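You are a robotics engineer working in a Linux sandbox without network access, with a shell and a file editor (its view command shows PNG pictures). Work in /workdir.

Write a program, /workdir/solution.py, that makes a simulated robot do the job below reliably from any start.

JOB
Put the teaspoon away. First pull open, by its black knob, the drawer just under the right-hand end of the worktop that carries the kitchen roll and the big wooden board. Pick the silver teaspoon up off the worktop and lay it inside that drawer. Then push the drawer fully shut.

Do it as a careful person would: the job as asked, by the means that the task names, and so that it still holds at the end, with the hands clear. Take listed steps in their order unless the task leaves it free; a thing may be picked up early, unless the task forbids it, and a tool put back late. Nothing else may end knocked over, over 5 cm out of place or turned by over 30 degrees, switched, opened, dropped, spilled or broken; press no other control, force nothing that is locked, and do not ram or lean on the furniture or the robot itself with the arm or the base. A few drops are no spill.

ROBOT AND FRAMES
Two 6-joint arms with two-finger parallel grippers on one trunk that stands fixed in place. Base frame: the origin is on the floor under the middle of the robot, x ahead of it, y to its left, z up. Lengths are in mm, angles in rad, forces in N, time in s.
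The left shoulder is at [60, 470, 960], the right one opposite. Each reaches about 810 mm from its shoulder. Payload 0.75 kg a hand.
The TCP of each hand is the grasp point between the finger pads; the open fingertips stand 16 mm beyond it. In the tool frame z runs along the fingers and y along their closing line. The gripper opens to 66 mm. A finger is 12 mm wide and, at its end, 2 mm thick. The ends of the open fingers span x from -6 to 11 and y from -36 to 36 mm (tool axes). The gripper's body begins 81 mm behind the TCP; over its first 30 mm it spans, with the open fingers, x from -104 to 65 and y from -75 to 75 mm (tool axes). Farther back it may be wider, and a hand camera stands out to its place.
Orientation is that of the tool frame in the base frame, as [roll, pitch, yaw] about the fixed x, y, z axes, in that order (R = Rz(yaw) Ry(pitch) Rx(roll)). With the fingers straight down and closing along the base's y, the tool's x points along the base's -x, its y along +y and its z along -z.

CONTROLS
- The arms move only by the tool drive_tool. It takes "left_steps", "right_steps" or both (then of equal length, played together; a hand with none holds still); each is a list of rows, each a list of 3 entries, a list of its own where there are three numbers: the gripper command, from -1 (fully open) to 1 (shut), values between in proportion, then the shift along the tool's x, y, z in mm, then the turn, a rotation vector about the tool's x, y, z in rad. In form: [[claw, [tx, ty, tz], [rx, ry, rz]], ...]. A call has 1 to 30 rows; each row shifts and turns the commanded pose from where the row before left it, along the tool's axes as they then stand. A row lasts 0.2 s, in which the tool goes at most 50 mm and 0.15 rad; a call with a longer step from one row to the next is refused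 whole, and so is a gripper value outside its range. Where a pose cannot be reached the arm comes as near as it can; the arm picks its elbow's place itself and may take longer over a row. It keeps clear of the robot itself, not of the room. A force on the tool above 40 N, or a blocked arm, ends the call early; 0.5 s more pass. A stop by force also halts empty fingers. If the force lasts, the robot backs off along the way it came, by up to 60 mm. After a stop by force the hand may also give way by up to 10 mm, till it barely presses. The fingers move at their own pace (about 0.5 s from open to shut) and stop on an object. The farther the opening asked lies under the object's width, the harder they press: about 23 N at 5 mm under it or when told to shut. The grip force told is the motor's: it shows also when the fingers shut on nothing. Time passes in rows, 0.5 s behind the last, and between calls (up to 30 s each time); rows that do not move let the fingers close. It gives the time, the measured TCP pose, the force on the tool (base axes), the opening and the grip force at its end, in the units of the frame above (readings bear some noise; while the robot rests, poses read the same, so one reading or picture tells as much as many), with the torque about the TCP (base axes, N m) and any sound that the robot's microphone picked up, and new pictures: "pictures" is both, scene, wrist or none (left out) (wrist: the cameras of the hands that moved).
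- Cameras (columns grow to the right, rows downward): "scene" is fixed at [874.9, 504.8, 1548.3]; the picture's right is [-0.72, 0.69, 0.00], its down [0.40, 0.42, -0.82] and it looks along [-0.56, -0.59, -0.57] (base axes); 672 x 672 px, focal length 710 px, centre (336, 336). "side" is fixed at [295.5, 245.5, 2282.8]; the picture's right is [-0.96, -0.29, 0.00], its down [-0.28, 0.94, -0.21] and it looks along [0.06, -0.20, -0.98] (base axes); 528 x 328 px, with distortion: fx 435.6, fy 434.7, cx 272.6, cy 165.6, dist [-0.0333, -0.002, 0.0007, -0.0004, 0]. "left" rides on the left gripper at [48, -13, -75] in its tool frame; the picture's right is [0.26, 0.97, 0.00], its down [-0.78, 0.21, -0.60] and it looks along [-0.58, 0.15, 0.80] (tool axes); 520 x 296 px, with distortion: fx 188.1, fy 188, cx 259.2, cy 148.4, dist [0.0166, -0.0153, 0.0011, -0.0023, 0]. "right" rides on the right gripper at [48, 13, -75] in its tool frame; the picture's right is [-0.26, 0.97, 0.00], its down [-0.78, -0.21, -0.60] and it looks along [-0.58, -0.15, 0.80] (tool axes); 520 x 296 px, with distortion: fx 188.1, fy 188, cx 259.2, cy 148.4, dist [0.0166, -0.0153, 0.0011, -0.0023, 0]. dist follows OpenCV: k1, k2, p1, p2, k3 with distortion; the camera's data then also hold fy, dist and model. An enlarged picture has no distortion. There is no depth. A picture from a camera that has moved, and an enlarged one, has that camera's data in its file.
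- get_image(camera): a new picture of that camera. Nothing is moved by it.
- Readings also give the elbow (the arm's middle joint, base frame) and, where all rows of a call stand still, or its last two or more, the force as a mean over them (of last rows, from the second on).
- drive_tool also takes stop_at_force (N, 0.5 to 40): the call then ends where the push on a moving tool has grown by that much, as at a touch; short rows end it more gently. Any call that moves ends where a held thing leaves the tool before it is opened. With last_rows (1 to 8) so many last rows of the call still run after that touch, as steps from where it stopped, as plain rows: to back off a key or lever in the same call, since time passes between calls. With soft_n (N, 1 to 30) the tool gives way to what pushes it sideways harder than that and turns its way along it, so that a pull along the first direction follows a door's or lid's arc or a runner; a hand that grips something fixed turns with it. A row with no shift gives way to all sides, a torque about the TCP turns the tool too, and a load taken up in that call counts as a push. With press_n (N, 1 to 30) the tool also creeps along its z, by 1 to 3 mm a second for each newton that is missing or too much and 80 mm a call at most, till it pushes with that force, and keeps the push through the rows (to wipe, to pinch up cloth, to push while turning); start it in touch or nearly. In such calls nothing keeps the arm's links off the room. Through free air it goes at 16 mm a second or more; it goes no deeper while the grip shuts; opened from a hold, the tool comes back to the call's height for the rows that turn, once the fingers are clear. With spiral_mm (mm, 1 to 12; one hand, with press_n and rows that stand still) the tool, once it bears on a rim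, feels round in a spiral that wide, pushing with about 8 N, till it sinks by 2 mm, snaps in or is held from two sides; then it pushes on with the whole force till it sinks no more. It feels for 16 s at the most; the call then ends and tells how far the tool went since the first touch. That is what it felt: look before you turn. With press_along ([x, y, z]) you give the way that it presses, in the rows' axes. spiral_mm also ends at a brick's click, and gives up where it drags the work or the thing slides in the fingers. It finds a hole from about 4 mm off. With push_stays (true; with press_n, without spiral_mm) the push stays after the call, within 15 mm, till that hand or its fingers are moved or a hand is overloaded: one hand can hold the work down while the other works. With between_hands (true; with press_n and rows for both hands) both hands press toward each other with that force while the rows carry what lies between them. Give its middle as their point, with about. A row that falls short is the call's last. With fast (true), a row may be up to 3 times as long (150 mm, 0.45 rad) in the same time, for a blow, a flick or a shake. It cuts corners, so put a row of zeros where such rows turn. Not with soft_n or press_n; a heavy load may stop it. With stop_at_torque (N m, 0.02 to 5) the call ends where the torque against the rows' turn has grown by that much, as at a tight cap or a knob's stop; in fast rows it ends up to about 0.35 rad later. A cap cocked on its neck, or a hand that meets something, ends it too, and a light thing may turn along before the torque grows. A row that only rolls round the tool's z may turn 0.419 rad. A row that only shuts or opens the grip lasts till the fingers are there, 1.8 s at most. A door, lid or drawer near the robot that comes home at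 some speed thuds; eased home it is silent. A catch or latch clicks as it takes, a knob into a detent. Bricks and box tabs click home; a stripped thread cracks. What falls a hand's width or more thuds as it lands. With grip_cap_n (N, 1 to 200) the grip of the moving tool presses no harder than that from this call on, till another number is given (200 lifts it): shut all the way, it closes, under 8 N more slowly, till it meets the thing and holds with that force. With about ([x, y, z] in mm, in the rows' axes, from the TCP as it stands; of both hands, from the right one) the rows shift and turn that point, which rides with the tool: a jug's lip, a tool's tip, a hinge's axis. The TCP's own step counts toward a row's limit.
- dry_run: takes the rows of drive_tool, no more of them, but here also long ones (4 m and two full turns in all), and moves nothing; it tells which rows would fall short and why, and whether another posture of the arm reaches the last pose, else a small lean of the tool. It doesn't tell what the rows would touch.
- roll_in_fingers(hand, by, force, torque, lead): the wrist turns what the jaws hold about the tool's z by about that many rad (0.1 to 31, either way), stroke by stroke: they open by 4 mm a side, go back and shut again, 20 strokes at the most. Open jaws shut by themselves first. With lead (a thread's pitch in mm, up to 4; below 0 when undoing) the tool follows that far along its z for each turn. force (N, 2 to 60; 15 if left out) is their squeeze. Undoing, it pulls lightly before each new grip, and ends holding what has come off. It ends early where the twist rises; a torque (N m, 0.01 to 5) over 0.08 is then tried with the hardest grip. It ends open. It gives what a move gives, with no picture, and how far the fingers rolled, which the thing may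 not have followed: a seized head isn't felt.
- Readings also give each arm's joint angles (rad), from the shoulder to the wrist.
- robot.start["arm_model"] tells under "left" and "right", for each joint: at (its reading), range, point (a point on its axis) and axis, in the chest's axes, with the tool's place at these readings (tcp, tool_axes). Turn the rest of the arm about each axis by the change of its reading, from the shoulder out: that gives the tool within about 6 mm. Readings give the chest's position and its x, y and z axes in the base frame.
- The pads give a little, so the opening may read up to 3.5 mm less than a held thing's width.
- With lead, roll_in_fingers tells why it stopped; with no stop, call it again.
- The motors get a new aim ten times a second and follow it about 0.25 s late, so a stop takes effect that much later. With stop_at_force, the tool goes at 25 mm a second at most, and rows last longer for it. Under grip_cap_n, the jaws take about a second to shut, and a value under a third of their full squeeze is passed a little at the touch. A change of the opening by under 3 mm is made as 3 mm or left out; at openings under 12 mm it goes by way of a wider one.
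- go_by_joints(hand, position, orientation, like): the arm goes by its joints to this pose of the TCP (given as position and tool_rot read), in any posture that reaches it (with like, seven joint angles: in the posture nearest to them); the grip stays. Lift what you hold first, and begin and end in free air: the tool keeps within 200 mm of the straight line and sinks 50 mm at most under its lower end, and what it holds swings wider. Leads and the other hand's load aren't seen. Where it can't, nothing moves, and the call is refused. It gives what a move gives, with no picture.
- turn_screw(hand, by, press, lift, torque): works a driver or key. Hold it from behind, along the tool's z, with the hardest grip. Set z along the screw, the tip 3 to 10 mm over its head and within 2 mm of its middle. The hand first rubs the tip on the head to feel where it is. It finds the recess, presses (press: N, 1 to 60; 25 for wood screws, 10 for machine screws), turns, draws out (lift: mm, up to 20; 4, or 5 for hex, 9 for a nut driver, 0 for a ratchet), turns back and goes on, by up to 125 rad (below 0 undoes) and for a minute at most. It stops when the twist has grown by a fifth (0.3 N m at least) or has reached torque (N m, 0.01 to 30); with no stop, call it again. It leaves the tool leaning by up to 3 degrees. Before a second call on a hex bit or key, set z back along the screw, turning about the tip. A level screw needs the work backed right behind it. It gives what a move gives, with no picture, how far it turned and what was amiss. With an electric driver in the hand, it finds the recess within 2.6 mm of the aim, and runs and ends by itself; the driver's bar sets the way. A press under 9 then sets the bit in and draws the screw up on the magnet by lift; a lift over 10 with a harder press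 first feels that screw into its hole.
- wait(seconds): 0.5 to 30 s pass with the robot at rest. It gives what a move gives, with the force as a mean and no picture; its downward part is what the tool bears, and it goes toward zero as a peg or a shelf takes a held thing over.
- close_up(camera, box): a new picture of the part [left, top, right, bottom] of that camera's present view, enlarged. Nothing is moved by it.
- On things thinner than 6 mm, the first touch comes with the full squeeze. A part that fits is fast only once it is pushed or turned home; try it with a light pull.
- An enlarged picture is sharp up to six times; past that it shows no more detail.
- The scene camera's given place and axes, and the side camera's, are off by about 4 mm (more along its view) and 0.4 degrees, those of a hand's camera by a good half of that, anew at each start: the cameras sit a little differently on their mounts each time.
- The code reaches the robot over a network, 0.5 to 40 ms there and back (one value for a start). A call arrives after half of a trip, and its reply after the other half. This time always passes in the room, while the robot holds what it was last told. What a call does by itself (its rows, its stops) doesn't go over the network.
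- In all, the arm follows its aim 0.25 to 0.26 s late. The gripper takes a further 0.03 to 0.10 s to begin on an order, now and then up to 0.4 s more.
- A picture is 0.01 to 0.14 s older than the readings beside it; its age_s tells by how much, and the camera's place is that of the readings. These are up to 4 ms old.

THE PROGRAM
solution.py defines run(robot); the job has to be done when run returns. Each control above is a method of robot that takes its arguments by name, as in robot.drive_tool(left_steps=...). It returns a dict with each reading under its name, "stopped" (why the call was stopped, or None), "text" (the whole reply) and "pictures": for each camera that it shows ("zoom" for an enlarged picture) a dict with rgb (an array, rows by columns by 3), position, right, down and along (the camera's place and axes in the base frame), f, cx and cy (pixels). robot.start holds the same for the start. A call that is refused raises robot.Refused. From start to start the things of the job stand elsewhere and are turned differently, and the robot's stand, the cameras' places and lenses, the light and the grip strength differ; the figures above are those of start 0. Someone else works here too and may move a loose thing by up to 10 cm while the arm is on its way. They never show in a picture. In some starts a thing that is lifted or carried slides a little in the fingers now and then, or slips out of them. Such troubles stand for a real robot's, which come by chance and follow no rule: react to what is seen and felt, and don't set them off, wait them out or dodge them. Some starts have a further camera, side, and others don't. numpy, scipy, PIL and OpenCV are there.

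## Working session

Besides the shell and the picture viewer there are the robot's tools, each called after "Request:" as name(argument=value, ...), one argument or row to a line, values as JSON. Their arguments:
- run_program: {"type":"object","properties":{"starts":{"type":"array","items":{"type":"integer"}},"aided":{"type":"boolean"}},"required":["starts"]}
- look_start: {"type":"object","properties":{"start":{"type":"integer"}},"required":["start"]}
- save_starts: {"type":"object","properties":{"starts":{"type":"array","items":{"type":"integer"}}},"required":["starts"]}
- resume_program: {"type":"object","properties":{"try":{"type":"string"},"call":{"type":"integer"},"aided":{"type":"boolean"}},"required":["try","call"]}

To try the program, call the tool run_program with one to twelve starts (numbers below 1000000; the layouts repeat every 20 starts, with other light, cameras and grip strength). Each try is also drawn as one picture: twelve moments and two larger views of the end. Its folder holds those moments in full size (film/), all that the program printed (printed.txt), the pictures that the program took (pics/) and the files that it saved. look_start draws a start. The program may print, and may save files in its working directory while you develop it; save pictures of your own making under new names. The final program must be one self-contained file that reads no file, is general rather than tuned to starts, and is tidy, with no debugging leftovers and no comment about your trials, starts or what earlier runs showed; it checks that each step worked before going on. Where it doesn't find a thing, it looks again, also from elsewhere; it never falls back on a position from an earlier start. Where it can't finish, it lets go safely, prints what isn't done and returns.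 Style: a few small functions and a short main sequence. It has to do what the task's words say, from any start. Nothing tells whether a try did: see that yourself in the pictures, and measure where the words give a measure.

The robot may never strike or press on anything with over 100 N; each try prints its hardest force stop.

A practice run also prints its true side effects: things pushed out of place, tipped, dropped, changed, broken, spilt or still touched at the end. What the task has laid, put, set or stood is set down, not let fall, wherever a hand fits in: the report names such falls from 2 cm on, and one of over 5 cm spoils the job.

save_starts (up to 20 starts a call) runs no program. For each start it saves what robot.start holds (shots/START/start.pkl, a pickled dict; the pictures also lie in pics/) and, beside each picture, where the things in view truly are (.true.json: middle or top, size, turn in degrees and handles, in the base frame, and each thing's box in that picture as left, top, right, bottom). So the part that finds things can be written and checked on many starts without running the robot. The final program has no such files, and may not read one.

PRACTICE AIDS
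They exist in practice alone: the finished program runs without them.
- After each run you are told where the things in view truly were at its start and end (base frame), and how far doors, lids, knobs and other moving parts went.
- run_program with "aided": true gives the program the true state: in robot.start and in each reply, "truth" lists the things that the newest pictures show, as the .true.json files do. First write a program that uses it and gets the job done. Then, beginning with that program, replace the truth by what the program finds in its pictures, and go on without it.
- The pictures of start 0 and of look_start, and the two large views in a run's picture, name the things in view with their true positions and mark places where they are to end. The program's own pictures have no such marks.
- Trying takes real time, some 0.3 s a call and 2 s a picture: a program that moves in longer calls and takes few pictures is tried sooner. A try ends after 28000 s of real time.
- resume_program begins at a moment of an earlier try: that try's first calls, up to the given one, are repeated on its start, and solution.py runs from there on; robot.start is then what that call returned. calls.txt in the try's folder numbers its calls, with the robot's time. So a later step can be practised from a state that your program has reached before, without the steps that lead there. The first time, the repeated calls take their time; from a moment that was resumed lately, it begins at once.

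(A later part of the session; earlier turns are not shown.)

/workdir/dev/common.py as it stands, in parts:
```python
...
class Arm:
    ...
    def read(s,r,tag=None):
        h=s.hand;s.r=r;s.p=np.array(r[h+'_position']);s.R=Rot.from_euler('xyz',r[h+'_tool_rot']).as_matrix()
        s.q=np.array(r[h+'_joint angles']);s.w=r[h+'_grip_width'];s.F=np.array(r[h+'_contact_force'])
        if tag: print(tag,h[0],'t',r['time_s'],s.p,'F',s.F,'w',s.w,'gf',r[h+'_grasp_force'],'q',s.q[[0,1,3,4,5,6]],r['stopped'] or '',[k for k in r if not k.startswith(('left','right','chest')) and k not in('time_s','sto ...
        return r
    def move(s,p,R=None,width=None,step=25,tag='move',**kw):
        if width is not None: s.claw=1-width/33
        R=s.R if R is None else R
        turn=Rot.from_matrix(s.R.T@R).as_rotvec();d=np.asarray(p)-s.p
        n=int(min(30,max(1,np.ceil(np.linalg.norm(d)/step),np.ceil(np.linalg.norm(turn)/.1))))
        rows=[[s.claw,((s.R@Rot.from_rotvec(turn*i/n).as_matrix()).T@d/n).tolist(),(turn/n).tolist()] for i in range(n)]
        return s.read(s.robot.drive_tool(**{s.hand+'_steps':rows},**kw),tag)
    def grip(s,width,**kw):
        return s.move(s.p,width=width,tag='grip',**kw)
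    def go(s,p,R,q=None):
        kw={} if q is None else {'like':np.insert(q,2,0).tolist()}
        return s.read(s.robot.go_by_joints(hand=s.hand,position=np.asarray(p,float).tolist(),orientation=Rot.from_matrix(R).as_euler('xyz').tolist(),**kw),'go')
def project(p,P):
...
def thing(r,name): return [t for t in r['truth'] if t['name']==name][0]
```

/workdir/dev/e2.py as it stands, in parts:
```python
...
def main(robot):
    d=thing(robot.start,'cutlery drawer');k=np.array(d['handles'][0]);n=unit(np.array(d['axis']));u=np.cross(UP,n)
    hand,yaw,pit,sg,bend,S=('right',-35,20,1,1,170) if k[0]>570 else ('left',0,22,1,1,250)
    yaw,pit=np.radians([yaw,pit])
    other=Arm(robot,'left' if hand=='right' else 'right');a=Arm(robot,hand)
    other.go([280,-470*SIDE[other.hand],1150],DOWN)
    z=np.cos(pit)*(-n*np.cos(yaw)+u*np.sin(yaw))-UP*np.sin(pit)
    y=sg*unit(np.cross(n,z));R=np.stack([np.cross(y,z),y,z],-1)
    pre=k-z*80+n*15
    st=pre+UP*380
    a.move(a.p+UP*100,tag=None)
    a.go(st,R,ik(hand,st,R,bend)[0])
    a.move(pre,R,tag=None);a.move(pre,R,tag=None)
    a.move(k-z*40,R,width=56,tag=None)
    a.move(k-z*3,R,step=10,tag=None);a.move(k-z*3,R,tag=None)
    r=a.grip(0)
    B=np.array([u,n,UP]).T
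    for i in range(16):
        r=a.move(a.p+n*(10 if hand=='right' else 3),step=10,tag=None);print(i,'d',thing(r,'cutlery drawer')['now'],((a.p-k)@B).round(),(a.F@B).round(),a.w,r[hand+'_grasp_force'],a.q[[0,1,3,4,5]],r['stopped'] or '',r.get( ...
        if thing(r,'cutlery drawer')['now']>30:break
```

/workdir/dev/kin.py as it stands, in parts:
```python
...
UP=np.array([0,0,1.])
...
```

Request:
run_program(
  starts=[0,21,6,8],
  aided=true,
)

```text
start 0: the program ran to its end; ended at 29 s after 25 calls; force stops 1, the hardest at 50 N; side effects: far1 drawer is still touched; picture: runs/005_start0/film.png
truly, at the start (base frame, mm): cutlery drawer middle [745.0, -272.0, 763.0], slid to 0.0 (shut 0.0, open 410.0); teaspoon middle [598.0, -169.0, 917.0], turned 12.0 degrees; magnetic planner middle [-40.0, -988.0, 1070.0], turned 135.0 degrees
truly, at the end (base frame, mm): cutlery drawer middle [745.0, -271.0, 763.0], slid to 0.8 (shut 0.0, open 410.0); teaspoon middle [598.0, -169.0, 917.0], turned 12.0 degrees; toddler beaker middle [525.0, -355.0, 953.0], turned -135.0 degrees; cereal cupboard door middle [612.0, -138.0, 410.0], turned to 0.0 degrees (shut 0.0, open 100.0)
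truly, parts that move: cutlery drawer slides from 0 (shut) to 410 (open) mm: 0 at the start, 0 to 2 on the way, 0.8 at the end; cereal cupboard door turns from 0 (shut) to 100 (open) degrees: 0 at the start, 0 to 0 on the way, 0 at the end
go l t 1.9 [ 285.   469.  1146.4] F [11.3 -1.1  9.2] w 66.0 gf 0.1 q [ 0.   -0.39  1.67  0.01  1.88  0.  ]  
go r t 6.1 [ 508.3  -96.  1182.2] F [-12.4 -19.5  -9. ] w 66.0 gf 0.0 q [ 0.99  0.48  0.9  -1.12  1.29 -0.8 ]  
grip r t 15.2 [ 588.5 -105.9  791.1] F [-5.6  9.1  5.3] w 27.9 gf 22.7 q [ 0.85  1.07  1.21 -1.68  0.92  0.18]  
0 d -0.0 [-6. 13.  6.] [5. 1. 6.] 27.9 23.0 [ 0.85  1.07  1.21 -1.68  0.92]  
1 d 0.0 [-6. 13.  6.] [-4. -7.  4.] 27.9 22.9 [ 0.85  1.07  1.21 -1.67  0.93]  
2 d 0.4 [-6. 13.  6.] [ -7. -12.   2.] 27.9 23.4 [ 0.86  1.07  1.19 -1.65  0.94]  
3 d 1.0 [-6. 14.  7.] [-13. -18.   0.] 27.9 23.1 [ 0.86  1.08  1.18 -1.64  0.95]  
4 d 1.7 [-5. 15.  7.] [-21. -24.  -0.] 28.1 23.4 [ 0.87  1.08  1.17 -1.63  0.96]  
5 d 0.7 [-4. 14.  8.] [ 9. -2.  2.] 28.4 22.8 [ 0.87  1.09  1.16 -1.61  0.98] stopped in row 2 (right hand): the force on the tool passed its limit at 50 N (the readings are from after the stop); the commanded pose is now the measured one 
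6 d 0.7 [-4. 14.  8.] [  7. -10.   1.] 28.2 22.7 [ 0.87  1.09  1.16 -1.6   0.98]  
7 d 0.9 [-3. 14.  8.] [  5. -17.  -0.] 28.4 23.0 [ 0.87  1.09  1.15 -1.59  0.99]  
8 d 1.4 [-2. 15.  9.] [ -0. -20.  -2.] 28.6 23.4 [ 0.87  1.09  1.14 -1.58  1.  ]  
9 d 1.9 [ 0. 17. 10.] [  2. -22.  -0.] 28.6 23.0 [ 0.88  1.1   1.14 -1.57  1.03]  
10 d 1.9 [ 3. 16. 12.] [ 10. -23.   4.] 26.0 22.8 [ 0.89  1.1   1.13 -1.55  1.05]  
11 d 1.9 [ 4. 16. 14.] [ 11. -28.   4.] 24.1 22.8 [ 0.89  1.1   1.13 -1.54  1.06]  
12 d 2.0 [ 4. 16. 14.] [  6. -33.   2.] 24.1 23.0 [ 0.89  1.1   1.12 -1.53  1.07]  
13 d 2.0 [ 4. 16. 14.] [  1. -37.   2.] 24.1 23.0 [ 0.89  1.11  1.1  -1.52  1.08]  
14 d 0.8 [ 5. 15. 15.] [-3. -0. -1.] 23.0 22.9 [ 0.89  1.11  1.09 -1.51  1.09] stopped in row 2 (right hand): the arm was blocked (hand on something outside); the commanded pose is now the measured one 
15 d 0.8 [ 5. 15. 15.] [ 7. -9.  1.] 23.0 23.1 [ 0.89  1.11  1.09 -1.51  1.09]

start 21: the program ran to its end; ended at 18 s after 14 calls; force stops 0; side effects: far1 drawer is still touched; picture: runs/005_start21/film.png
truly, at the start (base frame, mm): cutlery drawer middle [745.0, -272.0, 763.0], slid to 0.0 (shut 0.0, open 410.0); teaspoon middle [634.0, -160.0, 917.0], turned -109.0 degrees; toddler beaker middle [524.0, -354.0, 953.0], turned -135.0 degrees
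truly, at the end (base frame, mm): cutlery drawer middle [721.0, -247.0, 763.0], slid to 34.7 (shut 0.0, open 410.0); teaspoon middle [634.0, -160.0, 917.0], turned -109.0 degrees; toddler beaker middle [524.0, -354.0, 953.0], turned -135.0 degrees; cereal cupboard door middle [612.0, -138.0, 410.0], turned to 0.0 degrees (shut 0.0, open 100.0)
truly, parts that move: cutlery drawer slides from 0 (shut) to 410 (open) mm: 0 at the start, 0 to 34.7 on the way, 34.7 at the end; cereal cupboard door turns from 0 (shut) to 100 (open) degrees: 0 at the start, 0 to 0 on the way, 0 at the end
go l t 1.9 [ 285.2  468.6 1145.5] F [11.5 -1.2  7.8] w 65.9 gf 0.1 q [ 0.01 -0.39  1.67  0.    1.88  0.01]  
go r t 5.2 [ 509.5  -95.7 1182.4] F [-5.4 -7.3 -1.5] w 65.9 gf 0.1 q [ 0.99  0.49  0.89 -1.12  1.29 -0.8 ]  
grip r t 13.5 [ 590.7 -115.6  785.2] F [3.  8.6 0.9] w 27.0 gf 33.2 q [ 0.84  1.07  1.22 -1.67  0.93  0.19]  
0 d 0.0 [-1.  4.  0.] [ 0. -6.  1.] 27.0 32.5 [ 0.84  1.07  1.22 -1.67  0.93]  
1 d 1.3 [-0.  6.  1.] [  1. -12.   1.] 27.0 32.7 [ 0.84  1.07  1.21 -1.65  0.93]  
2 d 5.3 [-0. 10.  1.] [ -3. -16.   1.] 27.0 33.4 [ 0.85  1.08  1.21 -1.64  0.94]  
3 d 26.7 [-1. 31.  0.] [ 8. -9.  4.] 27.0 33.4 [ 0.89  1.08  1.2  -1.61  0.97]  
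4 d 34.7 [-0. 39.  1.] [  5. -10.   4.] 27.0 32.6 [ 0.91  1.09  1.19 -1.6   0.99]

start 6: the program ran to its end; ended at 26 s after 22 calls; force stops 2, the hardest at 40 N; side effects: far1 drawer is still touched; picture: runs/005_start6/film.png
truly, at the start (base frame, mm): cutlery drawer middle [710.0, -236.0, 763.0], slid to 0.0 (shut 0.0, open 410.0); teaspoon middle [607.0, -92.0, 917.0], turned 160.0 degrees
truly, at the end (base frame, mm): cutlery drawer middle [686.0, -212.0, 763.0], slid to 33.5 (shut 0.0, open 410.0); teaspoon middle [607.0, -92.0, 917.0], turned 160.0 degrees; toddler beaker middle [581.0, -338.0, 953.0], turned -135.0 degrees; cereal cupboard door middle [577.0, -102.0, 410.0], turned to 0.0 degrees (shut 0.0, open 100.0)
truly, parts that move: cutlery drawer slides from 0 (shut) to 410 (open) mm: 0 at the start, 0 to 33.5 on the way, 33.5 at the end; cereal cupboard door turns from 0 (shut) to 100 (open) degrees: 0 at the start, 0 to 0 on the way, 0 at the end
go r t 1.6 [ 285.1 -471.  1146.3] F [10.8 -1.   7.7] w 66.1 gf 0.1 q [-0.01 -0.39  1.67  0.    1.88 -0.01]  
go l t 6.6 [ 495.1  -23.6 1181.5] F [ 3.7 -4.6  5.4] w 66.1 gf 0.1 q [ 0.87  0.43  0.95 -0.13  0.6  -2.99]  
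grip l t 16.3 [562.9 -73.3 786.1] F [1.5 1.6 2.4] w 28.1 gf 30.8 q [ 0.84  1.18  0.94 -2.79  0.18 -0.32]  ['stops so far']
0 d 0.1 [-11.   3.   1.] [ -6. -29.  -2.] 28.1 30.8 [ 0.84  1.18  0.95 -2.81  0.2 ]  
1 d 2.7 [-11.   6.   2.] [-0.  1.  1.] 28.1 31.1 [ 0.84  1.17  0.97 -2.83  0.21] stopped in row 1 (left hand): the force on the tool passed its limit at 40 N (the readings are from after the stop); the commanded pose is now the measured one 
2 d 2.8 [-11.   6.   2.] [ -2. -35.  -4.] 28.1 31.0 [ 0.84  1.17  0.98 -2.84  0.22]  
3 d 6.3 [-11.   9.   1.] [ -1. -37.  -5.] 28.1 31.6 [ 0.84  1.16  1.01 -2.86  0.24]  
4 d 8.9 [-11.  12.   1.] [ -0. -35.  -4.] 28.1 31.3 [ 0.84  1.15  1.03 -2.87  0.25]  
5 d 12.2 [-12.  15.   1.] [  0. -34.  -3.] 28.1 31.3 [ 0.84  1.14  1.05 -2.88  0.26]  
6 d 15.1 [-12.  18.   1.] [  1. -32.  -3.] 28.1 30.7 [ 0.84  1.13  1.07 -2.89  0.27]  
7 d 18.9 [-12.  22.   1.] [ -0. -28.  -2.] 28.1 31.3 [ 0.84  1.11  1.1  -2.9   0.29]  
8 d 22.0 [-12.  25.   1.] [  0. -28.  -2.] 28.1 30.3 [ 0.84  1.1   1.13 -2.91  0.3 ]  
9 d 25.1 [-12.  28.   1.] [ -0. -27.  -2.] 28.1 30.9 [ 0.84  1.09  1.15 -2.92  0.31]  
10 d 27.8 [-12.  31.   1.] [  1. -26.  -2.] 28.1 30.2 [ 0.84  1.09  1.17 -2.92  0.32]  
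11 d 29.9 [-12.  33.   1.] [  1. -26.  -1.] 28.1 30.7 [ 0.84  1.08  1.18 -2.93  0.33]  
12 d 33.5 [-12.  36.   1.] [  0. -27.  -2.] 28.1 31.2 [ 0.84  1.07  1.2  -2.94  0.35]

start 8: the program ran to its end; ended at 25 s after 20 calls; force stops 1, the hardest at 40 N; side effects: far1 drawer is still touched; picture: runs/005_start8/film.png
truly, at the start (base frame, mm): cutlery drawer middle [710.0, -236.0, 763.0], slid to 0.0 (shut 0.0, open 410.0); teaspoon middle [528.0, -227.0, 917.0], turned 114.0 degrees; toddler beaker middle [566.0, -353.0, 953.0], turned -135.0 degrees
truly, at the end (base frame, mm): cutlery drawer middle [688.0, -214.0, 763.0], slid to 30.7 (shut 0.0, open 410.0); teaspoon middle [528.0, -227.0, 917.0], turned 114.0 degrees; toddler beaker middle [566.0, -353.0, 953.0], turned -135.0 degrees; cereal cupboard door middle [576.0, -102.0, 410.0], turned to 0.0 degrees (shut 0.0, open 100.0)
truly, parts that move: cutlery drawer slides from 0 (shut) to 410 (open) mm: 0 at the start, 0 to 30.7 on the way, 30.7 at the end; cereal cupboard door turns from 0 (shut) to 100 (open) degrees: 0 at the start, 0 to 0 on the way, 0 at the end
go r t 1.6 [ 286.  -469.7 1146.1] F [11.7  0.9  7.9] w 66.0 gf 0.1 q [ 0.   -0.39  1.67  0.    1.88  0.  ]  
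go l t 6.7 [ 492.9  -21.9 1189.4] F [ 2.4 -2.2  8.1] w 66.0 gf 0.0 q [ 0.87  0.42  0.95 -0.14  0.6  -2.99]  
grip l t 16.4 [560.3 -75.6 786.8] F [-1.7  4.3  2. ] w 28.0 gf 29.7 q [ 0.85  1.18  0.94 -2.77  0.18 -0.33]  ['stops so far']
0 d 0.0 [-8.  3.  2.] [ -3. -23.  -0.] 28.0 30.1 [ 0.85  1.18  0.95 -2.79  0.19]  
1 d 1.9 [-8.  5.  2.] [ -2. -39.  -5.] 28.0 29.5 [ 0.85  1.17  0.97 -2.81  0.21]  
2 d 5.1 [-8.  8.  2.] [ -3. -40.  -6.] 28.0 30.2 [ 0.85  1.16  1.   -2.83  0.22]  
3 d 8.4 [-8. 12.  2.] [ -3. -37.  -4.] 28.0 30.2 [ 0.85  1.15  1.02 -2.85  0.24]  
4 d 12.8 [-8. 16.  2.] [ -2. -33.  -3.] 28.0 30.0 [ 0.85  1.13  1.06 -2.86  0.25]  
5 d 15.3 [-8. 18.  2.] [ -2. -31.  -2.] 28.0 29.8 [ 0.85  1.12  1.07 -2.87  0.26]  
6 d 18.5 [-8. 21.  2.] [ -1. -27.  -1.] 28.0 30.0 [ 0.85  1.11  1.1  -2.88  0.27]  
7 d 22.0 [-8. 25.  2.] [ -1. -26.  -0.] 28.0 30.0 [ 0.85  1.1   1.12 -2.9   0.29]  
8 d 25.4 [-8. 28.  2.] [ -1. -26.  -1.] 28.0 30.0 [ 0.85  1.09  1.15 -2.9   0.3 ]  
9 d 27.5 [-8. 31.  2.] [ -0. -25.   0.] 28.0 30.1 [ 0.85  1.09  1.16 -2.91  0.31]  
10 d 30.7 [-8. 34.  2.] [ -2. -25.   0.] 28.0 29.3 [ 0.85  1.07  1.18 -2.92  0.32]
```

```bash
cd /workdir/dev; python3 - <<'EOF'
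s=open('e2.py').read()
s=s[:s.index("    B=np.array")].replace("other.go(","other.go(").replace("r=a.grip(0)","r=a.move(a.p,width=0,tag=None)")+'''    B=np.array([u,n,UP]).T
    out=[]
    for i in range(14):
        r=a.move(a.p+n*10,step=10,tag=None);out.append('%.1f@%.0f%s'%(thing(r,'cutlery drawer')['now'],-a.F@n,'!' if r['stopped'] else ''))
        if thing(r,'cutlery drawer')['now']>40:break
    print(' '.join(out),'gf',r[hand+'_grasp_force'],'w',a.w)
'''
open('e2.py','w').write(s)
s=open('common.py').read().replace(",**kw),'go')",",**kw),None)")
open('common.py','w').write(s)
EOF
cat kin.py common.py e2.py > ../solution.py
```

```text
(no output)
```

Request:
run_program(
  starts=[20,40,60,1,11,31,7],
  aided=true,
)

```text
start 20: the program ran to its end; ended at 20 s after 16 calls; force stops 0; side effects: far1 drawer is still touched; picture: runs/006_start20/film.png
truly, at the start (base frame, mm): cutlery drawer middle [745.0, -272.0, 763.0], slid to 0.0 (shut 0.0, open 410.0); teaspoon middle [598.0, -169.0, 917.0], turned 12.0 degrees; toddler beaker middle [525.0, -355.0, 953.0], turned -135.0 degrees
truly, at the end (base frame, mm): cutlery drawer middle [716.0, -243.0, 763.0], slid to 40.7 (shut 0.0, open 410.0); teaspoon middle [598.0, -169.0, 917.0], turned 12.0 degrees; toddler beaker middle [525.0, -355.0, 953.0], turned -135.0 degrees; cereal cupboard door middle [612.0, -138.0, 410.0], turned to 0.0 degrees (shut 0.0, open 100.0)
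truly, parts that move: cutlery drawer slides from 0 (shut) to 410 (open) mm: 0 at the start, 0 to 40.7 on the way, 40.7 at the end; cereal cupboard door turns from 0 (shut) to 100 (open) degrees: 0 at the start, 0 to 0 on the way, 0 at the end
-0.0@-1 0.0@6 0.5@12 1.4@16 2.4@21 31.3@8 40.7@9 gf 32.4 w 27.5

start 40: the program ran to its end; ended at 27 s after 23 calls; force stops 0; side effects: far1 drawer is still touched; picture: runs/006_start40/film.png
truly, at the start (base frame, mm): cutlery drawer middle [745.0, -272.0, 763.0], slid to 0.0 (shut 0.0, open 410.0); teaspoon middle [598.0, -169.0, 917.0], turned 12.0 degrees; magnetic planner middle [-40.0, -988.0, 1070.0], turned 135.0 degrees
truly, at the end (base frame, mm): cutlery drawer middle [744.0, -271.0, 763.0], slid to 1.2 (shut 0.0, open 410.0); teaspoon middle [598.0, -169.0, 917.0], turned 12.0 degrees; toddler beaker middle [525.0, -355.0, 953.0], turned -135.0 degrees; cereal cupboard door middle [612.0, -138.0, 410.0], turned to 0.0 degrees (shut 0.0, open 100.0)
truly, parts that move: cutlery drawer slides from 0 (shut) to 410 (open) mm: 0 at the start, 0 to 2.2 on the way, 1.2 at the end; cereal cupboard door turns from 0 (shut) to 100 (open) degrees: 0 at the start, 0 to 0 on the way, 0 at the end
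-0.0@-0 0.0@6 0.4@12 0.9@19 1.5@23 2.1@29 2.2@28 2.1@30 2.1@33 2.1@34 0.9@1! 0.9@11 0.9@16 1.2@22 gf 29.1 w 23.0

start 60: the program ran to its end; ended at 21 s after 17 calls; force stops 0; side effects: far1 drawer is still touched; picture: runs/006_start60/film.png
truly, at the start (base frame, mm): cutlery drawer middle [745.0, -272.0, 763.0], slid to 0.0 (shut 0.0, open 410.0); teaspoon middle [598.0, -169.0, 917.0], turned 12.0 degrees; magnetic planner middle [-40.0, -988.0, 1070.0], turned 135.0 degrees
truly, at the end (base frame, mm): cutlery drawer middle [711.0, -237.0, 763.0], slid to 48.4 (shut 0.0, open 410.0); teaspoon middle [598.0, -169.0, 917.0], turned 12.0 degrees; toddler beaker middle [525.0, -355.0, 953.0], turned -135.0 degrees; cereal cupboard door middle [612.0, -138.0, 410.0], turned to 0.0 degrees (shut 0.0, open 100.0)
truly, parts that move: cutlery drawer slides from 0 (shut) to 410 (open) mm: 0 at the start, 0 to 48.4 on the way, 48.4 at the end; cereal cupboard door turns from 0 (shut) to 100 (open) degrees: 0 at the start, 0 to 0 on the way, 0 at the end
-0.0@-2 0.0@5 0.3@11 1.1@16 1.9@21 9.5@20 39.8@9 48.4@9 gf 33.1 w 27.8

start 1: the program ran to its end; ended at 20 s after 15 calls; force stops 0; side effects: far1 drawer is still touched; picture: runs/006_start1/film.png
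truly, at the start (base frame, mm): cutlery drawer middle [745.0, -272.0, 763.0], slid to 0.0 (shut 0.0, open 410.0); teaspoon middle [634.0, -160.0, 917.0], turned -109.0 degrees; magnetic planner middle [-40.0, -988.0, 1070.0], turned 135.0 degrees
truly, at the end (base frame, mm): cutlery drawer middle [715.0, -241.0, 763.0], slid to 43.4 (shut 0.0, open 410.0); teaspoon middle [634.0, -160.0, 917.0], turned -109.0 degrees; toddler beaker middle [524.0, -354.0, 953.0], turned -135.0 degrees; cereal cupboard door middle [612.0, -138.0, 410.0], turned to 0.0 degrees (shut 0.0, open 100.0)
truly, parts that move: cutlery drawer slides from 0 (shut) to 410 (open) mm: 0 at the start, 0 to 43.4 on the way, 43.4 at the end; cereal cupboard door turns from 0 (shut) to 100 (open) degrees: 0 at the start, 0 to 0 on the way, 0 at the end
0.0@6 0.8@12 2.2@18 13.6@11 33.2@9 43.4@9 gf 28.6 w 27.1

start 11: the program ran to its end; ended at 21 s after 16 calls; force stops 0; side effects: far1 drawer is still touched; picture: runs/006_start11/film.png
truly, at the start (base frame, mm): cutlery drawer middle [745.0, -272.0, 763.0], slid to 0.0 (shut 0.0, open 410.0); teaspoon middle [576.0, -240.0, 917.0], turned -165.0 degrees; magnetic planner middle [-40.0, -988.0, 1070.0], turned 135.0 degrees
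truly, at the end (base frame, mm): cutlery drawer middle [716.0, -242.0, 763.0], slid to 41.4 (shut 0.0, open 410.0); teaspoon middle [576.0, -240.0, 917.0], turned -165.0 degrees; toddler beaker middle [619.0, -371.0, 953.0], turned -135.0 degrees; cereal cupboard door middle [612.0, -138.0, 410.0], turned to 0.0 degrees (shut 0.0, open 100.0)
truly, parts that move: cutlery drawer slides from 0 (shut) to 410 (open) mm: 0 at the start, 0 to 41.4 on the way, 41.4 at the end; cereal cupboard door turns from 0 (shut) to 100 (open) degrees: 0 at the start, 0 to 0 on the way, 0 at the end
-0.0@3 0.0@7 0.8@12 1.5@17 10.6@15 32.0@10 41.4@11 gf 23.9 w 27.7

start 31: the program ran to its end; ended at 27 s after 23 calls; force stops 2, the hardest at 51 N; side effects: far1 drawer is still touched; picture: runs/006_start31/film.png
truly, at the start (base frame, mm): cutlery drawer middle [745.0, -272.0, 763.0], slid to 0.0 (shut 0.0, open 410.0); teaspoon middle [576.0, -240.0, 917.0], turned -165.0 degrees; toddler beaker middle [619.0, -371.0, 953.0], turned -135.0 degrees
truly, at the end (base frame, mm): cutlery drawer middle [745.0, -271.0, 763.0], slid to 0.9 (shut 0.0, open 410.0); teaspoon middle [576.0, -240.0, 917.0], turned -165.0 degrees; toddler beaker middle [619.0, -371.0, 953.0], turned -135.0 degrees; cereal cupboard door middle [612.0, -138.0, 410.0], turned to 0.0 degrees (shut 0.0, open 100.0)
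truly, parts that move: cutlery drawer slides from 0 (shut) to 410 (open) mm: 0 at the start, 0 to 2.3 on the way, 0.9 at the end; cereal cupboard door turns from 0 (shut) to 100 (open) degrees: 0 at the start, 0 to 0 on the way, 0 at the end
-0.0@0 0.0@8 0.6@13 1.1@18 1.6@21 2.1@27 2.1@32 0.8@2! 0.8@10 1.0@17 1.7@23 2.2@28 2.3@32 0.9@3! gf 29.0 w 27.8

start 7: the program ran to its end; ended at 20 s after 15 calls; force stops 0; side effects: far1 drawer is still touched; picture: runs/006_start7/film.png
truly, at the start (base frame, mm): cutlery drawer middle [781.0, -378.0, 763.0], slid to 0.0 (shut 0.0, open 410.0); teaspoon middle [679.0, -245.0, 917.0], turned 170.0 degrees; toddler beaker middle [556.0, -457.0, 953.0], turned -135.0 degrees
truly, at the end (base frame, mm): cutlery drawer middle [749.0, -346.0, 763.0], slid to 44.8 (shut 0.0, open 410.0); teaspoon middle [679.0, -245.0, 917.0], turned 170.0 degrees; toddler beaker middle [556.0, -457.0, 953.0], turned -135.0 degrees; cereal cupboard door middle [647.0, -244.0, 410.0], turned to 0.0 degrees (shut 0.0, open 100.0)
truly, parts that move: cutlery drawer slides from 0 (shut) to 410 (open) mm: 0 at the start, 0 to 44.8 on the way, 44.8 at the end; cereal cupboard door turns from 0 (shut) to 100 (open) degrees: 0 at the start, 0 to 0 on the way, 0 at the end
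0.6@8 5.6@11 16.1@9 25.2@9 33.7@9 44.8@9 gf 28.0 w 27.3
```

```bash
cd /workdir/dev; python3 - <<'EOF'
s=open('e2.py').read()
s=s[:s.index("    B=np.array")].replace("a.move(k-z*3,R,step=10,tag=None);a.move(k-z*3,R,tag=None)","a.move(k+z*3,R,step=10,tag=None);a.move(k+z*3,R,tag=None)")+'''    B=np.array([u,n,UP]).T
    def rep(t,r): print(t,'t',r['time_s'],'d',thing(r,'cutlery drawer')['now'],((a.p-k)@B).round(),(a.F@B).round(),a.w,r[hand+'_grasp_force'],a.q[[0,1,3,4,5]],r['stopped'] or '',r.get('heard',''),{x:r[x] for x in r if not x.startswith(('left','right','chest','stop')) and x not in('time_s','text','truth','pictures')})
    rep('grip',r)
    for i in range(4):
        r=a.move(a.p+n*40,step=5,soft_n=3,tag=None);rep('soft',r)
        if thing(r,'cutlery drawer')['now']>20:return
    for i in range(2):
        r=a.read(robot.drive_tool(right_steps=[[1,[0,0,0],[0,0,0]]]*15,press_n=30,press_along=(a.R.T@n).tolist(),soft_n=3));rep('press',r)
        if thing(r,'cutlery drawer')['now']>20:return
'''
open('e3.py','w').write(s)
EOF
cat kin.py common.py e3.py > ../solution.py
```

```text
(no output)
```

Request:
run_program(
  starts=[0,40,31],
  aided=true,
)

```text
start 0: the program ran to its end; ended at 30 s after 15 calls; force stops 1, the hardest at 48 N; side effects: far1 drawer is still touched; picture: runs/007_start0/film.png
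truly, at the start (base frame, mm): cutlery drawer middle [745.0, -272.0, 763.0], slid to 0.0 (shut 0.0, open 410.0); teaspoon middle [598.0, -169.0, 917.0], turned 12.0 degrees; magnetic planner middle [-40.0, -988.0, 1070.0], turned 135.0 degrees
truly, at the end (base frame, mm): cutlery drawer middle [744.0, -270.0, 763.0], slid to 2.2 (shut 0.0, open 410.0); teaspoon middle [598.0, -169.0, 917.0], turned 12.0 degrees; toddler beaker middle [525.0, -355.0, 953.0], turned -135.0 degrees; cereal cupboard door middle [612.0, -138.0, 410.0], turned to 0.0 degrees (shut 0.0, open 100.0)
truly, parts that move: cutlery drawer slides from 0 (shut) to 410 (open) mm: 0 at the start, 0 to 2.3 on the way, 2.2 at the end; cereal cupboard door turns from 0 (shut) to 100 (open) degrees: 0 at the start, 0 to 0 on the way, 0 at the end
grip t 15.3 d -0.0 [-10.  12.   3.] [ 8. 14.  8.] 27.0 22.7 [ 0.85  1.08  1.19 -1.68  0.92]   {}
soft t 17.4 d 0.4 [-9. 14.  4.] [ -9. -12.   2.] 27.4 22.9 [ 0.86  1.09  1.17 -1.65  0.94]   {}
soft t 19.6 d 2.2 [-7. 16.  6.] [-15. -29.   0.] 27.9 23.1 [ 0.87  1.11  1.13 -1.59  0.99]   {}
soft t 21.0 d 0.8 [-7. 15.  6.] [-8. -1. -2.] 28.1 22.8 [ 0.87  1.11  1.11 -1.57  1.  ] stopped in row 5 (right hand): the force on the tool passed its limit at 48 N (the readings are from after the stop); the commanded pose is now the measured one  {}
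soft t 23.3 d 2.3 [-6. 16.  7.] [ -8. -26.  -5.] 28.1 22.8 [ 0.88  1.13  1.07 -1.54  1.04]   {}
press t 26.8 d 2.3 [ 0. 17. 11.] [  6. -32.   2.] 28.6 23.1 [ 0.89  1.14  1.04 -1.49  1.1 ]   {}
press t 30.3 d 2.2 [ 2. 19. 12.] [  6. -35.   3.] 28.2 22.9 [ 0.9   1.14  1.03 -1.48  1.12]   {}

start 40: the program ran to its end; ended at 30 s after 15 calls; force stops 2, the hardest at 49 N; side effects: far1 drawer is still touched; picture: runs/007_start40/film.png
truly, at the start (base frame, mm): cutlery drawer middle [745.0, -272.0, 763.0], slid to 0.0 (shut 0.0, open 410.0); teaspoon middle [598.0, -169.0, 917.0], turned 12.0 degrees; magnetic planner middle [-40.0, -988.0, 1070.0], turned 135.0 degrees
truly, at the end (base frame, mm): cutlery drawer middle [745.0, -271.0, 763.0], slid to 0.8 (shut 0.0, open 410.0); teaspoon middle [598.0, -169.0, 917.0], turned 12.0 degrees; toddler beaker middle [525.0, -355.0, 953.0], turned -135.0 degrees; cereal cupboard door middle [612.0, -138.0, 410.0], turned to 0.0 degrees (shut 0.0, open 100.0)
truly, parts that move: cutlery drawer slides from 0 (shut) to 410 (open) mm: 0 at the start, 0 to 2.2 on the way, 0.8 at the end; cereal cupboard door turns from 0 (shut) to 100 (open) degrees: 0 at the start, 0 to 0 on the way, 0 at the end
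grip t 15.0 d -0.0 [-10.  13.   3.] [10. 12.  8.] 26.9 33.4 [ 0.85  1.08  1.2  -1.68  0.91]   {}
soft t 17.1 d 0.5 [-9. 13.  4.] [-18. -12.   0.] 26.9 33.6 [ 0.85  1.09  1.18 -1.68  0.93]   {}
soft t 19.3 d 1.8 [-8. 15.  6.] [-13. -29.  -2.] 27.3 33.2 [ 0.87  1.12  1.1  -1.58  1.  ]   {}
soft t 21.0 d 0.7 [-8. 14.  6.] [-9. -1.  0.] 27.7 32.5 [ 0.87  1.13  1.07 -1.55  1.02] stopped in row 6 (right hand): the force on the tool passed its limit at 47 N (the readings are from after the stop); the commanded pose is now the measured one  {}
soft t 23.1 d 1.9 [-7. 16.  7.] [ -7. -27.  -2.] 27.7 32.5 [ 0.88  1.15  1.04 -1.53  1.05]   {}
press t 26.6 d 2.2 [-7. 16.  7.] [-12. -35.  -4.] 27.7 33.3 [ 0.89  1.16  1.02 -1.51  1.07]   {}
press t 30.1 d 0.8 [-7. 14.  7.] [-1. -3. -0.] 27.7 33.3 [ 0.88  1.16  1.02 -1.51  1.07] stopped in row 15 (right hand): the force on the tool passed its limit at 49 N (the readings are from after the stop); the commanded pose is now the measured one  {}

start 31: the program ran to its end; ended at 28 s after 15 calls; force stops 2, the hardest at 49 N; side effects: far1 drawer is still touched; picture: runs/007_start31/film.png
truly, at the start (base frame, mm): cutlery drawer middle [745.0, -272.0, 763.0], slid to 0.0 (shut 0.0, open 410.0); teaspoon middle [576.0, -240.0, 917.0], turned -165.0 degrees; toddler beaker middle [619.0, -371.0, 953.0], turned -135.0 degrees
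truly, at the end (base frame, mm): cutlery drawer middle [744.0, -270.0, 763.0], slid to 2.3 (shut 0.0, open 410.0); teaspoon middle [576.0, -240.0, 917.0], turned -165.0 degrees; toddler beaker middle [619.0, -371.0, 953.0], turned -135.0 degrees; cereal cupboard door middle [612.0, -138.0, 410.0], turned to 0.0 degrees (shut 0.0, open 100.0)
truly, parts that move: cutlery drawer slides from 0 (shut) to 410 (open) mm: 0 at the start, 0 to 2.3 on the way, 2.3 at the end; cereal cupboard door turns from 0 (shut) to 100 (open) degrees: 0 at the start, 0 to 0 on the way, 0 at the end
grip t 14.4 d -0.0 [-7.  9. -1.] [ 4. 10.  7.] 26.6 29.3 [ 0.84  1.08  1.19 -1.66  0.91]   {}
soft t 16.5 d 0.7 [-7. 11.  0.] [-15. -15.   0.] 26.6 28.7 [ 0.85  1.09  1.18 -1.65  0.93]   {}
soft t 18.7 d 2.0 [-3. 14.  3.] [-17. -31.  -1.] 27.8 28.6 [ 0.87  1.1   1.16 -1.61  0.98]   {}
soft t 20.1 d 0.8 [-3. 13.  2.] [-9. -1. -3.] 27.8 29.4 [ 0.87  1.11  1.14 -1.59  0.99] stopped in row 5 (right hand): the force on the tool passed its limit at 46 N (the readings are from after the stop); the commanded pose is now the measured one  {}
soft t 22.2 d 2.2 [-3. 15.  3.] [-12. -28.  -7.] 27.8 28.6 [ 0.88  1.12  1.1  -1.55  1.02]   {}
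press t 24.1 d 0.9 [-3. 13.  3.] [-1. -3. -2.] 27.8 29.2 [ 0.87  1.13  1.09 -1.55  1.03] stopped in row 7 (right hand): the force on the tool passed its limit at 49 N (the readings are from after the stop); the commanded pose is now the measured one  {}
press t 27.6 d 2.2 [-2. 15.  4.] [-10. -32.  -7.] 28.1 29.0 [ 0.89  1.16  1.03 -1.5   1.08]   {}
```

```bash
cd /workdir/dev; python3 - <<'EOF'
s=open('e3.py').read()
s=s[:s.index("    rep('grip',r)")].replace("k+z*3","k-z*5")+'''    if hand=='left':
        out=[]
        for i in range(14):
            r=a.move(a.p+n*1.5,step=10,tag=None);out.append('%.1f@%.0f%s'%(thing(r,'cutlery drawer')['now'],-a.F@n,'!' if r['stopped'] else ''))
            if thing(r,'cutlery drawer')['now']>8:break
        print(' '.join(out),'gf',r[hand+'_grasp_force'],'w',a.w);return
    rep('grip',r)
    for rows,fast in(([45,45,0,0],False),([-20,0,120,0,0],True)):
        r=a.read(robot.drive_tool(right_steps=[[1,(a.R.T@n*d).tolist(),[0,0,0]] for d in rows],fast=fast));rep('tug',r)
        if thing(r,'cutlery drawer')['now']>20:return
        if not r['stopped']: r=a.move(a.p-n*sum(rows),tag=None);rep('back',r)
'''
open('e4.py','w').write(s)
EOF
cat kin.py common.py e4.py > ../solution.py
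```

```text
(no output)
```

Request:
run_program(
  starts=[0,31,5,25,26,10,13,17],
  aided=true,
)

```text
start 0: the program ran to its end; ended at 20 s after 12 calls; force stops 1, the hardest at 46 N; side effects: far1 drawer is still touched; picture: runs/008_start0/film.png
truly, at the start (base frame, mm): cutlery drawer middle [745.0, -272.0, 763.0], slid to 0.0 (shut 0.0, open 410.0); teaspoon middle [598.0, -169.0, 917.0], turned 12.0 degrees; magnetic planner middle [-40.0, -988.0, 1070.0], turned 135.0 degrees
truly, at the end (base frame, mm): cutlery drawer middle [745.0, -271.0, 763.0], slid to 0.2 (shut 0.0, open 410.0); teaspoon middle [598.0, -169.0, 917.0], turned 12.0 degrees; toddler beaker middle [525.0, -355.0, 953.0], turned -135.0 degrees; cereal cupboard door middle [612.0, -138.0, 410.0], turned to 0.0 degrees (shut 0.0, open 100.0)
truly, parts that move: cutlery drawer slides from 0 (shut) to 410 (open) mm: 0 at the start, 0 to 2.2 on the way, 0.2 at the end; cereal cupboard door turns from 0 (shut) to 100 (open) degrees: 0 at the start, 0 to 0 on the way, 0 at the end
grip t 15.2 d -0.0 [-4. 13.  7.] [14.  6.  9.] 27.9 22.7 [ 0.85  1.06  1.22 -1.67  0.93]   {}
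tug t 16.7 d 2.2 [ 3. 16. 13.] [ -3. -30.   6.] 25.2 22.7 [ 0.89  1.1   1.12 -1.54  1.06]   {}
back t 18.1 d -0.0 [ 3. 14. 13.] [8. 1. 3.] 25.2 22.5 [ 0.88  1.09  1.15 -1.57  1.03] stopped in row 4 (right hand): the force on the tool passed its limit at 46 N (the readings are from after the stop); the commanded pose is now the measured one  {}
tug t 19.7 d 0.2 [ 9. 23. 24.] [-6.  3.  1.] 0.0 17.0 [ 0.92  1.13  1.01 -1.43  1.19] stopped in row 5 (right hand): the held thing left the tool; the commanded pose is now the measured one  {}

start 31: the program ran to its end; ended at 17 s after 11 calls; force stops 2, the hardest at 45 N; side effects: far1 drawer is still touched; picture: runs/008_start31/film.png
truly, at the start (base frame, mm): cutlery drawer middle [745.0, -272.0, 763.0], slid to 0.0 (shut 0.0, open 410.0); teaspoon middle [576.0, -240.0, 917.0], turned -165.0 degrees; toddler beaker middle [619.0, -371.0, 953.0], turned -135.0 degrees
truly, at the end (base frame, mm): cutlery drawer middle [745.0, -271.0, 763.0], slid to 0.2 (shut 0.0, open 410.0); teaspoon middle [576.0, -240.0, 917.0], turned -165.0 degrees; toddler beaker middle [619.0, -371.0, 953.0], turned -135.0 degrees; cereal cupboard door middle [612.0, -138.0, 410.0], turned to 0.0 degrees (shut 0.0, open 100.0)
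truly, parts that move: cutlery drawer slides from 0 (shut) to 410 (open) mm: 0 at the start, 0 to 0.6 on the way, 0.2 at the end; cereal cupboard door turns from 0 (shut) to 100 (open) degrees: 0 at the start, 0 to 0 on the way, 0 at the end
grip t 14.2 d -0.0 [-2.  9.  3.] [10.  4.  6.] 27.4 28.9 [ 0.85  1.07  1.23 -1.67  0.93]   {}
tug t 15.5 d 0.6 [-1. 11.  4.] [-17.   0.  -2.] 27.8 28.7 [ 0.87  1.11  1.12 -1.56  1.02] stopped in row 4 (right hand): the force on the tool passed its limit at 45 N (the readings are from after the stop); the commanded pose is now the measured one  {}
tug t 17.0 d 0.2 [ 0. 11.  4.] [-21.   2.  -1.] 28.1 28.4 [ 0.88  1.17  1.   -1.48  1.12] stopped in row 5 (right hand): the force on the tool passed its limit at 42 N (the readings are from after the stop); the commanded pose is now the measured one  {}

start 5: the program ran to its end; ended at 26 s after 23 calls; force stops 2, the hardest at 76 N; side effects: none; picture: runs/008_start5/film.png
truly, at the start (base frame, mm): cutlery drawer middle [710.0, -236.0, 763.0], slid to 0.0 (shut 0.0, open 410.0); teaspoon middle [612.0, -203.0, 917.0], turned -77.0 degrees; magnetic planner middle [-75.0, -952.0, 1070.0], turned 135.0 degrees
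truly, at the end (base frame, mm): cutlery drawer middle [710.0, -236.0, 763.0], slid to 0.0 (shut 0.0, open 410.0); teaspoon middle [612.0, -203.0, 917.0], turned -77.0 degrees; toddler beaker middle [508.0, -339.0, 953.0], turned -135.0 degrees; cereal cupboard door middle [577.0, -102.0, 410.0], turned to 0.0 degrees (shut 0.0, open 100.0)
truly, parts that move: cutlery drawer slides from 0 (shut) to 410 (open) mm: 0 at the start, 0 to 0 on the way, 0 at the end; cereal cupboard door turns from 0 (shut) to 100 (open) degrees: 0 at the start, 0 to 0 on the way, 0 at the end
0.0@20 0.0@21 0.0@21 0.0@22 0.0@24 0.0@23 0.0@24 0.0@25 0.0@24 0.0@23 0.0@22 0.0@24 0.0@23 0.0@22 gf 19.6 w 0.0

start 25: the program ran to its end; ended at 25 s after 23 calls; force stops 2, the hardest at 83 N; side effects: none; picture: runs/008_start25/film.png
truly, at the start (base frame, mm): cutlery drawer middle [710.0, -236.0, 763.0], slid to 0.0 (shut 0.0, open 410.0); teaspoon middle [612.0, -203.0, 917.0], turned -77.0 degrees; magnetic planner middle [-75.0, -952.0, 1070.0], turned 135.0 degrees
truly, at the end (base frame, mm): cutlery drawer middle [710.0, -236.0, 763.0], slid to 0.0 (shut 0.0, open 410.0); teaspoon middle [612.0, -203.0, 917.0], turned -77.0 degrees; toddler beaker middle [508.0, -339.0, 953.0], turned -135.0 degrees; cereal cupboard door middle [577.0, -102.0, 410.0], turned to 0.0 degrees (shut 0.0, open 100.0)
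truly, parts that move: cutlery drawer slides from 0 (shut) to 410 (open) mm: 0 at the start, 0 to 0 on the way, 0 at the end; cereal cupboard door turns from 0 (shut) to 100 (open) degrees: 0 at the start, 0 to 0 on the way, 0 at the end
0.0@18 0.0@19 0.0@21 0.0@22 0.0@24 0.0@25 0.0@24 0.0@24 0.0@23 0.0@23 0.0@23 0.0@23 0.0@23 0.0@23 gf 24.7 w 0.0

start 26: the program ran to its end; ended at 28 s after 23 calls; force stops 7, the hardest at 40 N; side effects: far1 drawer is still touched; picture: runs/008_start26/film.png
truly, at the start (base frame, mm): cutlery drawer middle [710.0, -236.0, 763.0], slid to 0.0 (shut 0.0, open 410.0); teaspoon middle [607.0, -93.0, 917.0], turned 160.0 degrees
truly, at the end (base frame, mm): cutlery drawer middle [708.0, -234.0, 763.0], slid to 3.4 (shut 0.0, open 410.0); teaspoon middle [607.0, -93.0, 917.0], turned 160.0 degrees; toddler beaker middle [581.0, -338.0, 953.0], turned -135.0 degrees; cereal cupboard door middle [576.0, -102.0, 410.0], turned to 0.0 degrees (shut 0.0, open 100.0)
truly, parts that move: cutlery drawer slides from 0 (shut) to 410 (open) mm: 0 at the start, 0 to 3.4 on the way, 3.4 at the end; cereal cupboard door turns from 0 (shut) to 100 (open) degrees: 0 at the start, 0 to 0 on the way, 0 at the end
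0.5@33 1.7@-1! 1.7@21 1.8@37 2.3@3! 2.3@21 2.4@7! 2.4@34 2.9@0! 2.9@20 2.9@5! 2.9@23 3.4@1! 3.4@20 gf 26.7 w 28.2

start 10: the program ran to its end; ended at 25 s after 23 calls; force stops 2, the hardest at 67 N; side effects: none; picture: runs/008_start10/film.png
truly, at the start (base frame, mm): cutlery drawer middle [710.0, -236.0, 763.0], slid to 0.0 (shut 0.0, open 410.0); teaspoon middle [553.0, -175.0, 917.0], turned -75.0 degrees; magnetic planner middle [-76.0, -952.0, 1070.0], turned 135.0 degrees
truly, at the end (base frame, mm): cutlery drawer middle [710.0, -236.0, 763.0], slid to 0.0 (shut 0.0, open 410.0); teaspoon middle [553.0, -175.0, 917.0], turned -75.0 degrees; toddler beaker middle [586.0, -333.0, 953.0], turned -135.0 degrees; cereal cupboard door middle [576.0, -102.0, 410.0], turned to 0.0 degrees (shut 0.0, open 100.0)
truly, parts that move: cutlery drawer slides from 0 (shut) to 410 (open) mm: 0 at the start, 0 to 0 on the way, 0 at the end; cereal cupboard door turns from 0 (shut) to 100 (open) degrees: 0 at the start, 0 to 0 on the way, 0 at the end
0.0@13 0.0@15 0.0@16 0.0@18 0.0@20 0.0@21 0.0@22 0.0@23 0.0@23 0.0@23 0.0@23 0.0@23 0.0@22 0.0@22 gf 24.1 w 0.0

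start 13: the program ran to its end; ended at 20 s after 16 calls; force stops 0; side effects: far1 drawer is still touched; picture: runs/008_start13/film.png
truly, at the start (base frame, mm): cutlery drawer middle [710.0, -236.0, 763.0], slid to 0.0 (shut 0.0, open 410.0); teaspoon middle [679.0, -269.0, 917.0], turned -90.0 degrees; toddler beaker middle [639.0, -469.0, 953.0], turned -135.0 degrees
truly, at the end (base frame, mm): cutlery drawer middle [704.0, -230.0, 763.0], slid to 8.4 (shut 0.0, open 410.0); teaspoon middle [679.0, -269.0, 917.0], turned -90.0 degrees; cereal cupboard door middle [576.0, -102.0, 410.0], turned to 0.0 degrees (shut 0.0, open 100.0); toddler beaker middle [639.0, -469.0, 953.0], turned -135.0 degrees
truly, parts that move: cutlery drawer slides from 0 (shut) to 410 (open) mm: 0 at the start, 0 to 8.4 on the way, 8.4 at the end; cereal cupboard door turns from 0 (shut) to 100 (open) degrees: 0 at the start, 0 to 0 on the way, 0 at the end
0.2@9 0.6@22 2.1@32 3.9@34 5.6@31 6.4@33 8.4@31 gf 33.0 w 29.0

start 17: the program ran to its end; ended at 21 s after 16 calls; force stops 0; side effects: far1 drawer is still touched; picture: runs/008_start17/film.png
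truly, at the start (base frame, mm): cutlery drawer middle [710.0, -236.0, 763.0], slid to 0.0 (shut 0.0, open 410.0); teaspoon middle [672.0, -230.0, 917.0], turned -31.0 degrees; magnetic planner middle [-76.0, -952.0, 1070.0], turned 135.0 degrees
truly, at the end (base frame, mm): cutlery drawer middle [704.0, -230.0, 763.0], slid to 8.6 (shut 0.0, open 410.0); teaspoon middle [672.0, -230.0, 917.0], turned -31.0 degrees; toddler beaker middle [603.0, -316.0, 953.0], turned -135.0 degrees; cereal cupboard door middle [576.0, -102.0, 410.0], turned to 0.0 degrees (shut 0.0, open 100.0)
truly, parts that move: cutlery drawer slides from 0 (shut) to 410 (open) mm: 0 at the start, 0 to 8.6 on the way, 8.6 at the end; cereal cupboard door turns from 0 (shut) to 100 (open) degrees: 0 at the start, 0 to 0 on the way, 0 at the end
0.3@25 1.2@34 2.4@39 3.9@39 5.5@38 7.0@37 8.6@34 gf 26.8 w 28.0
```

View /workdir/runs/008_start5/film.png

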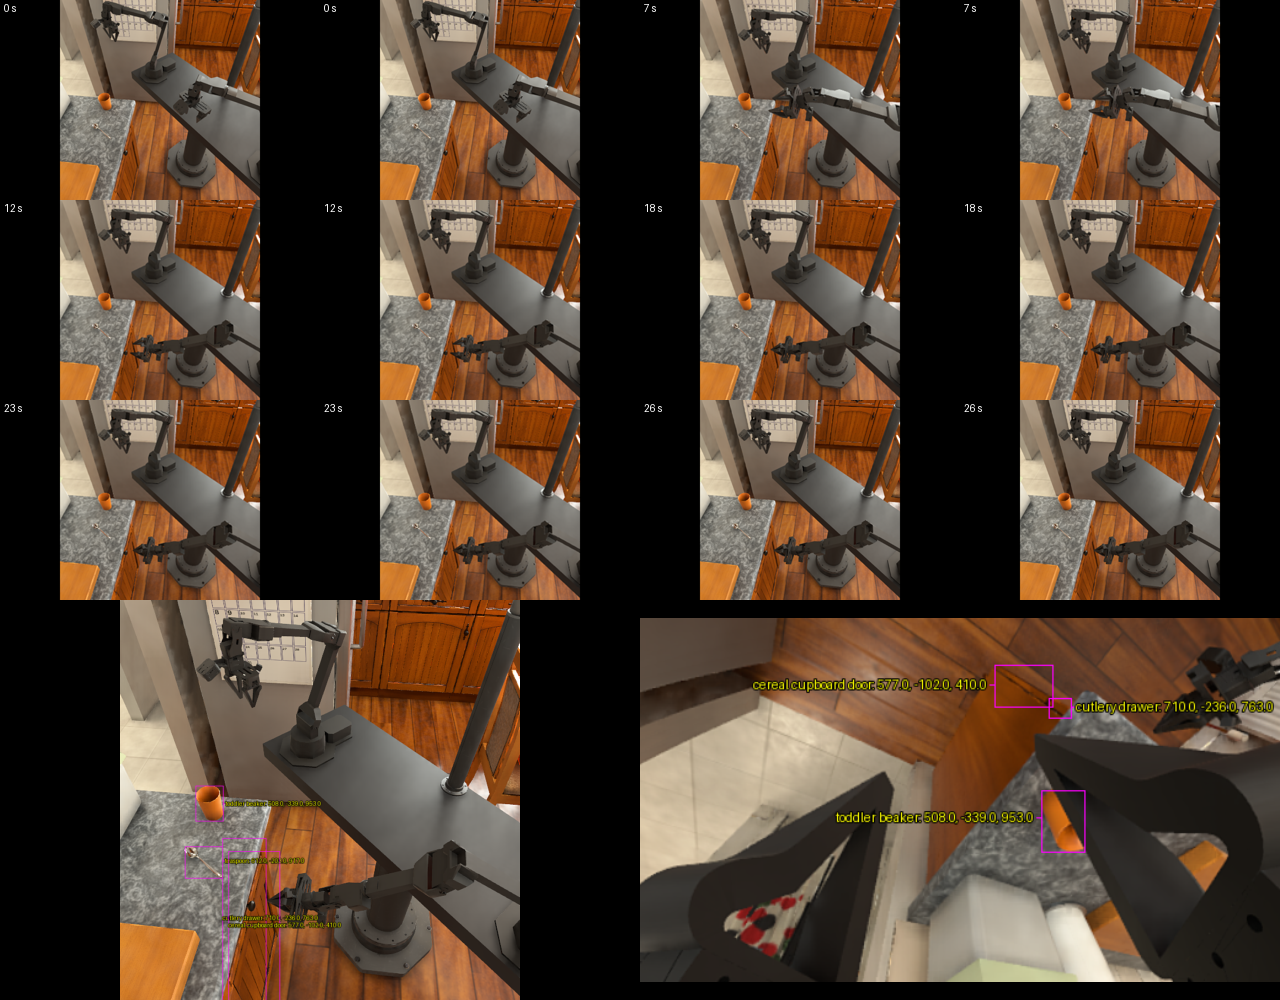

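```bash
cd /workdir/runs/008_start5; head -12 calls.txt; ls film
```

```text
1 1.7 s go_by_joints
2 3.0 s drive_tool
3 6.7 s go_by_joints
4 10.5 s drive_tool
5 11.2 s drive_tool
6 12.3 s drive_tool
7 13.6 s drive_tool
8 14.7 s drive_tool
9 15.9 s drive_tool
10 16.6 s drive_tool
11 17.3 s drive_tool
12 18.1 s drive_tool
00_0s.png
01_0s.png
02_7s.png
03_7s.png
04_12s.png
05_12s.png
06_18s.png
07_18s.png
08_23s.png
09_23s.png
10_26s.png
11_26s.png
```

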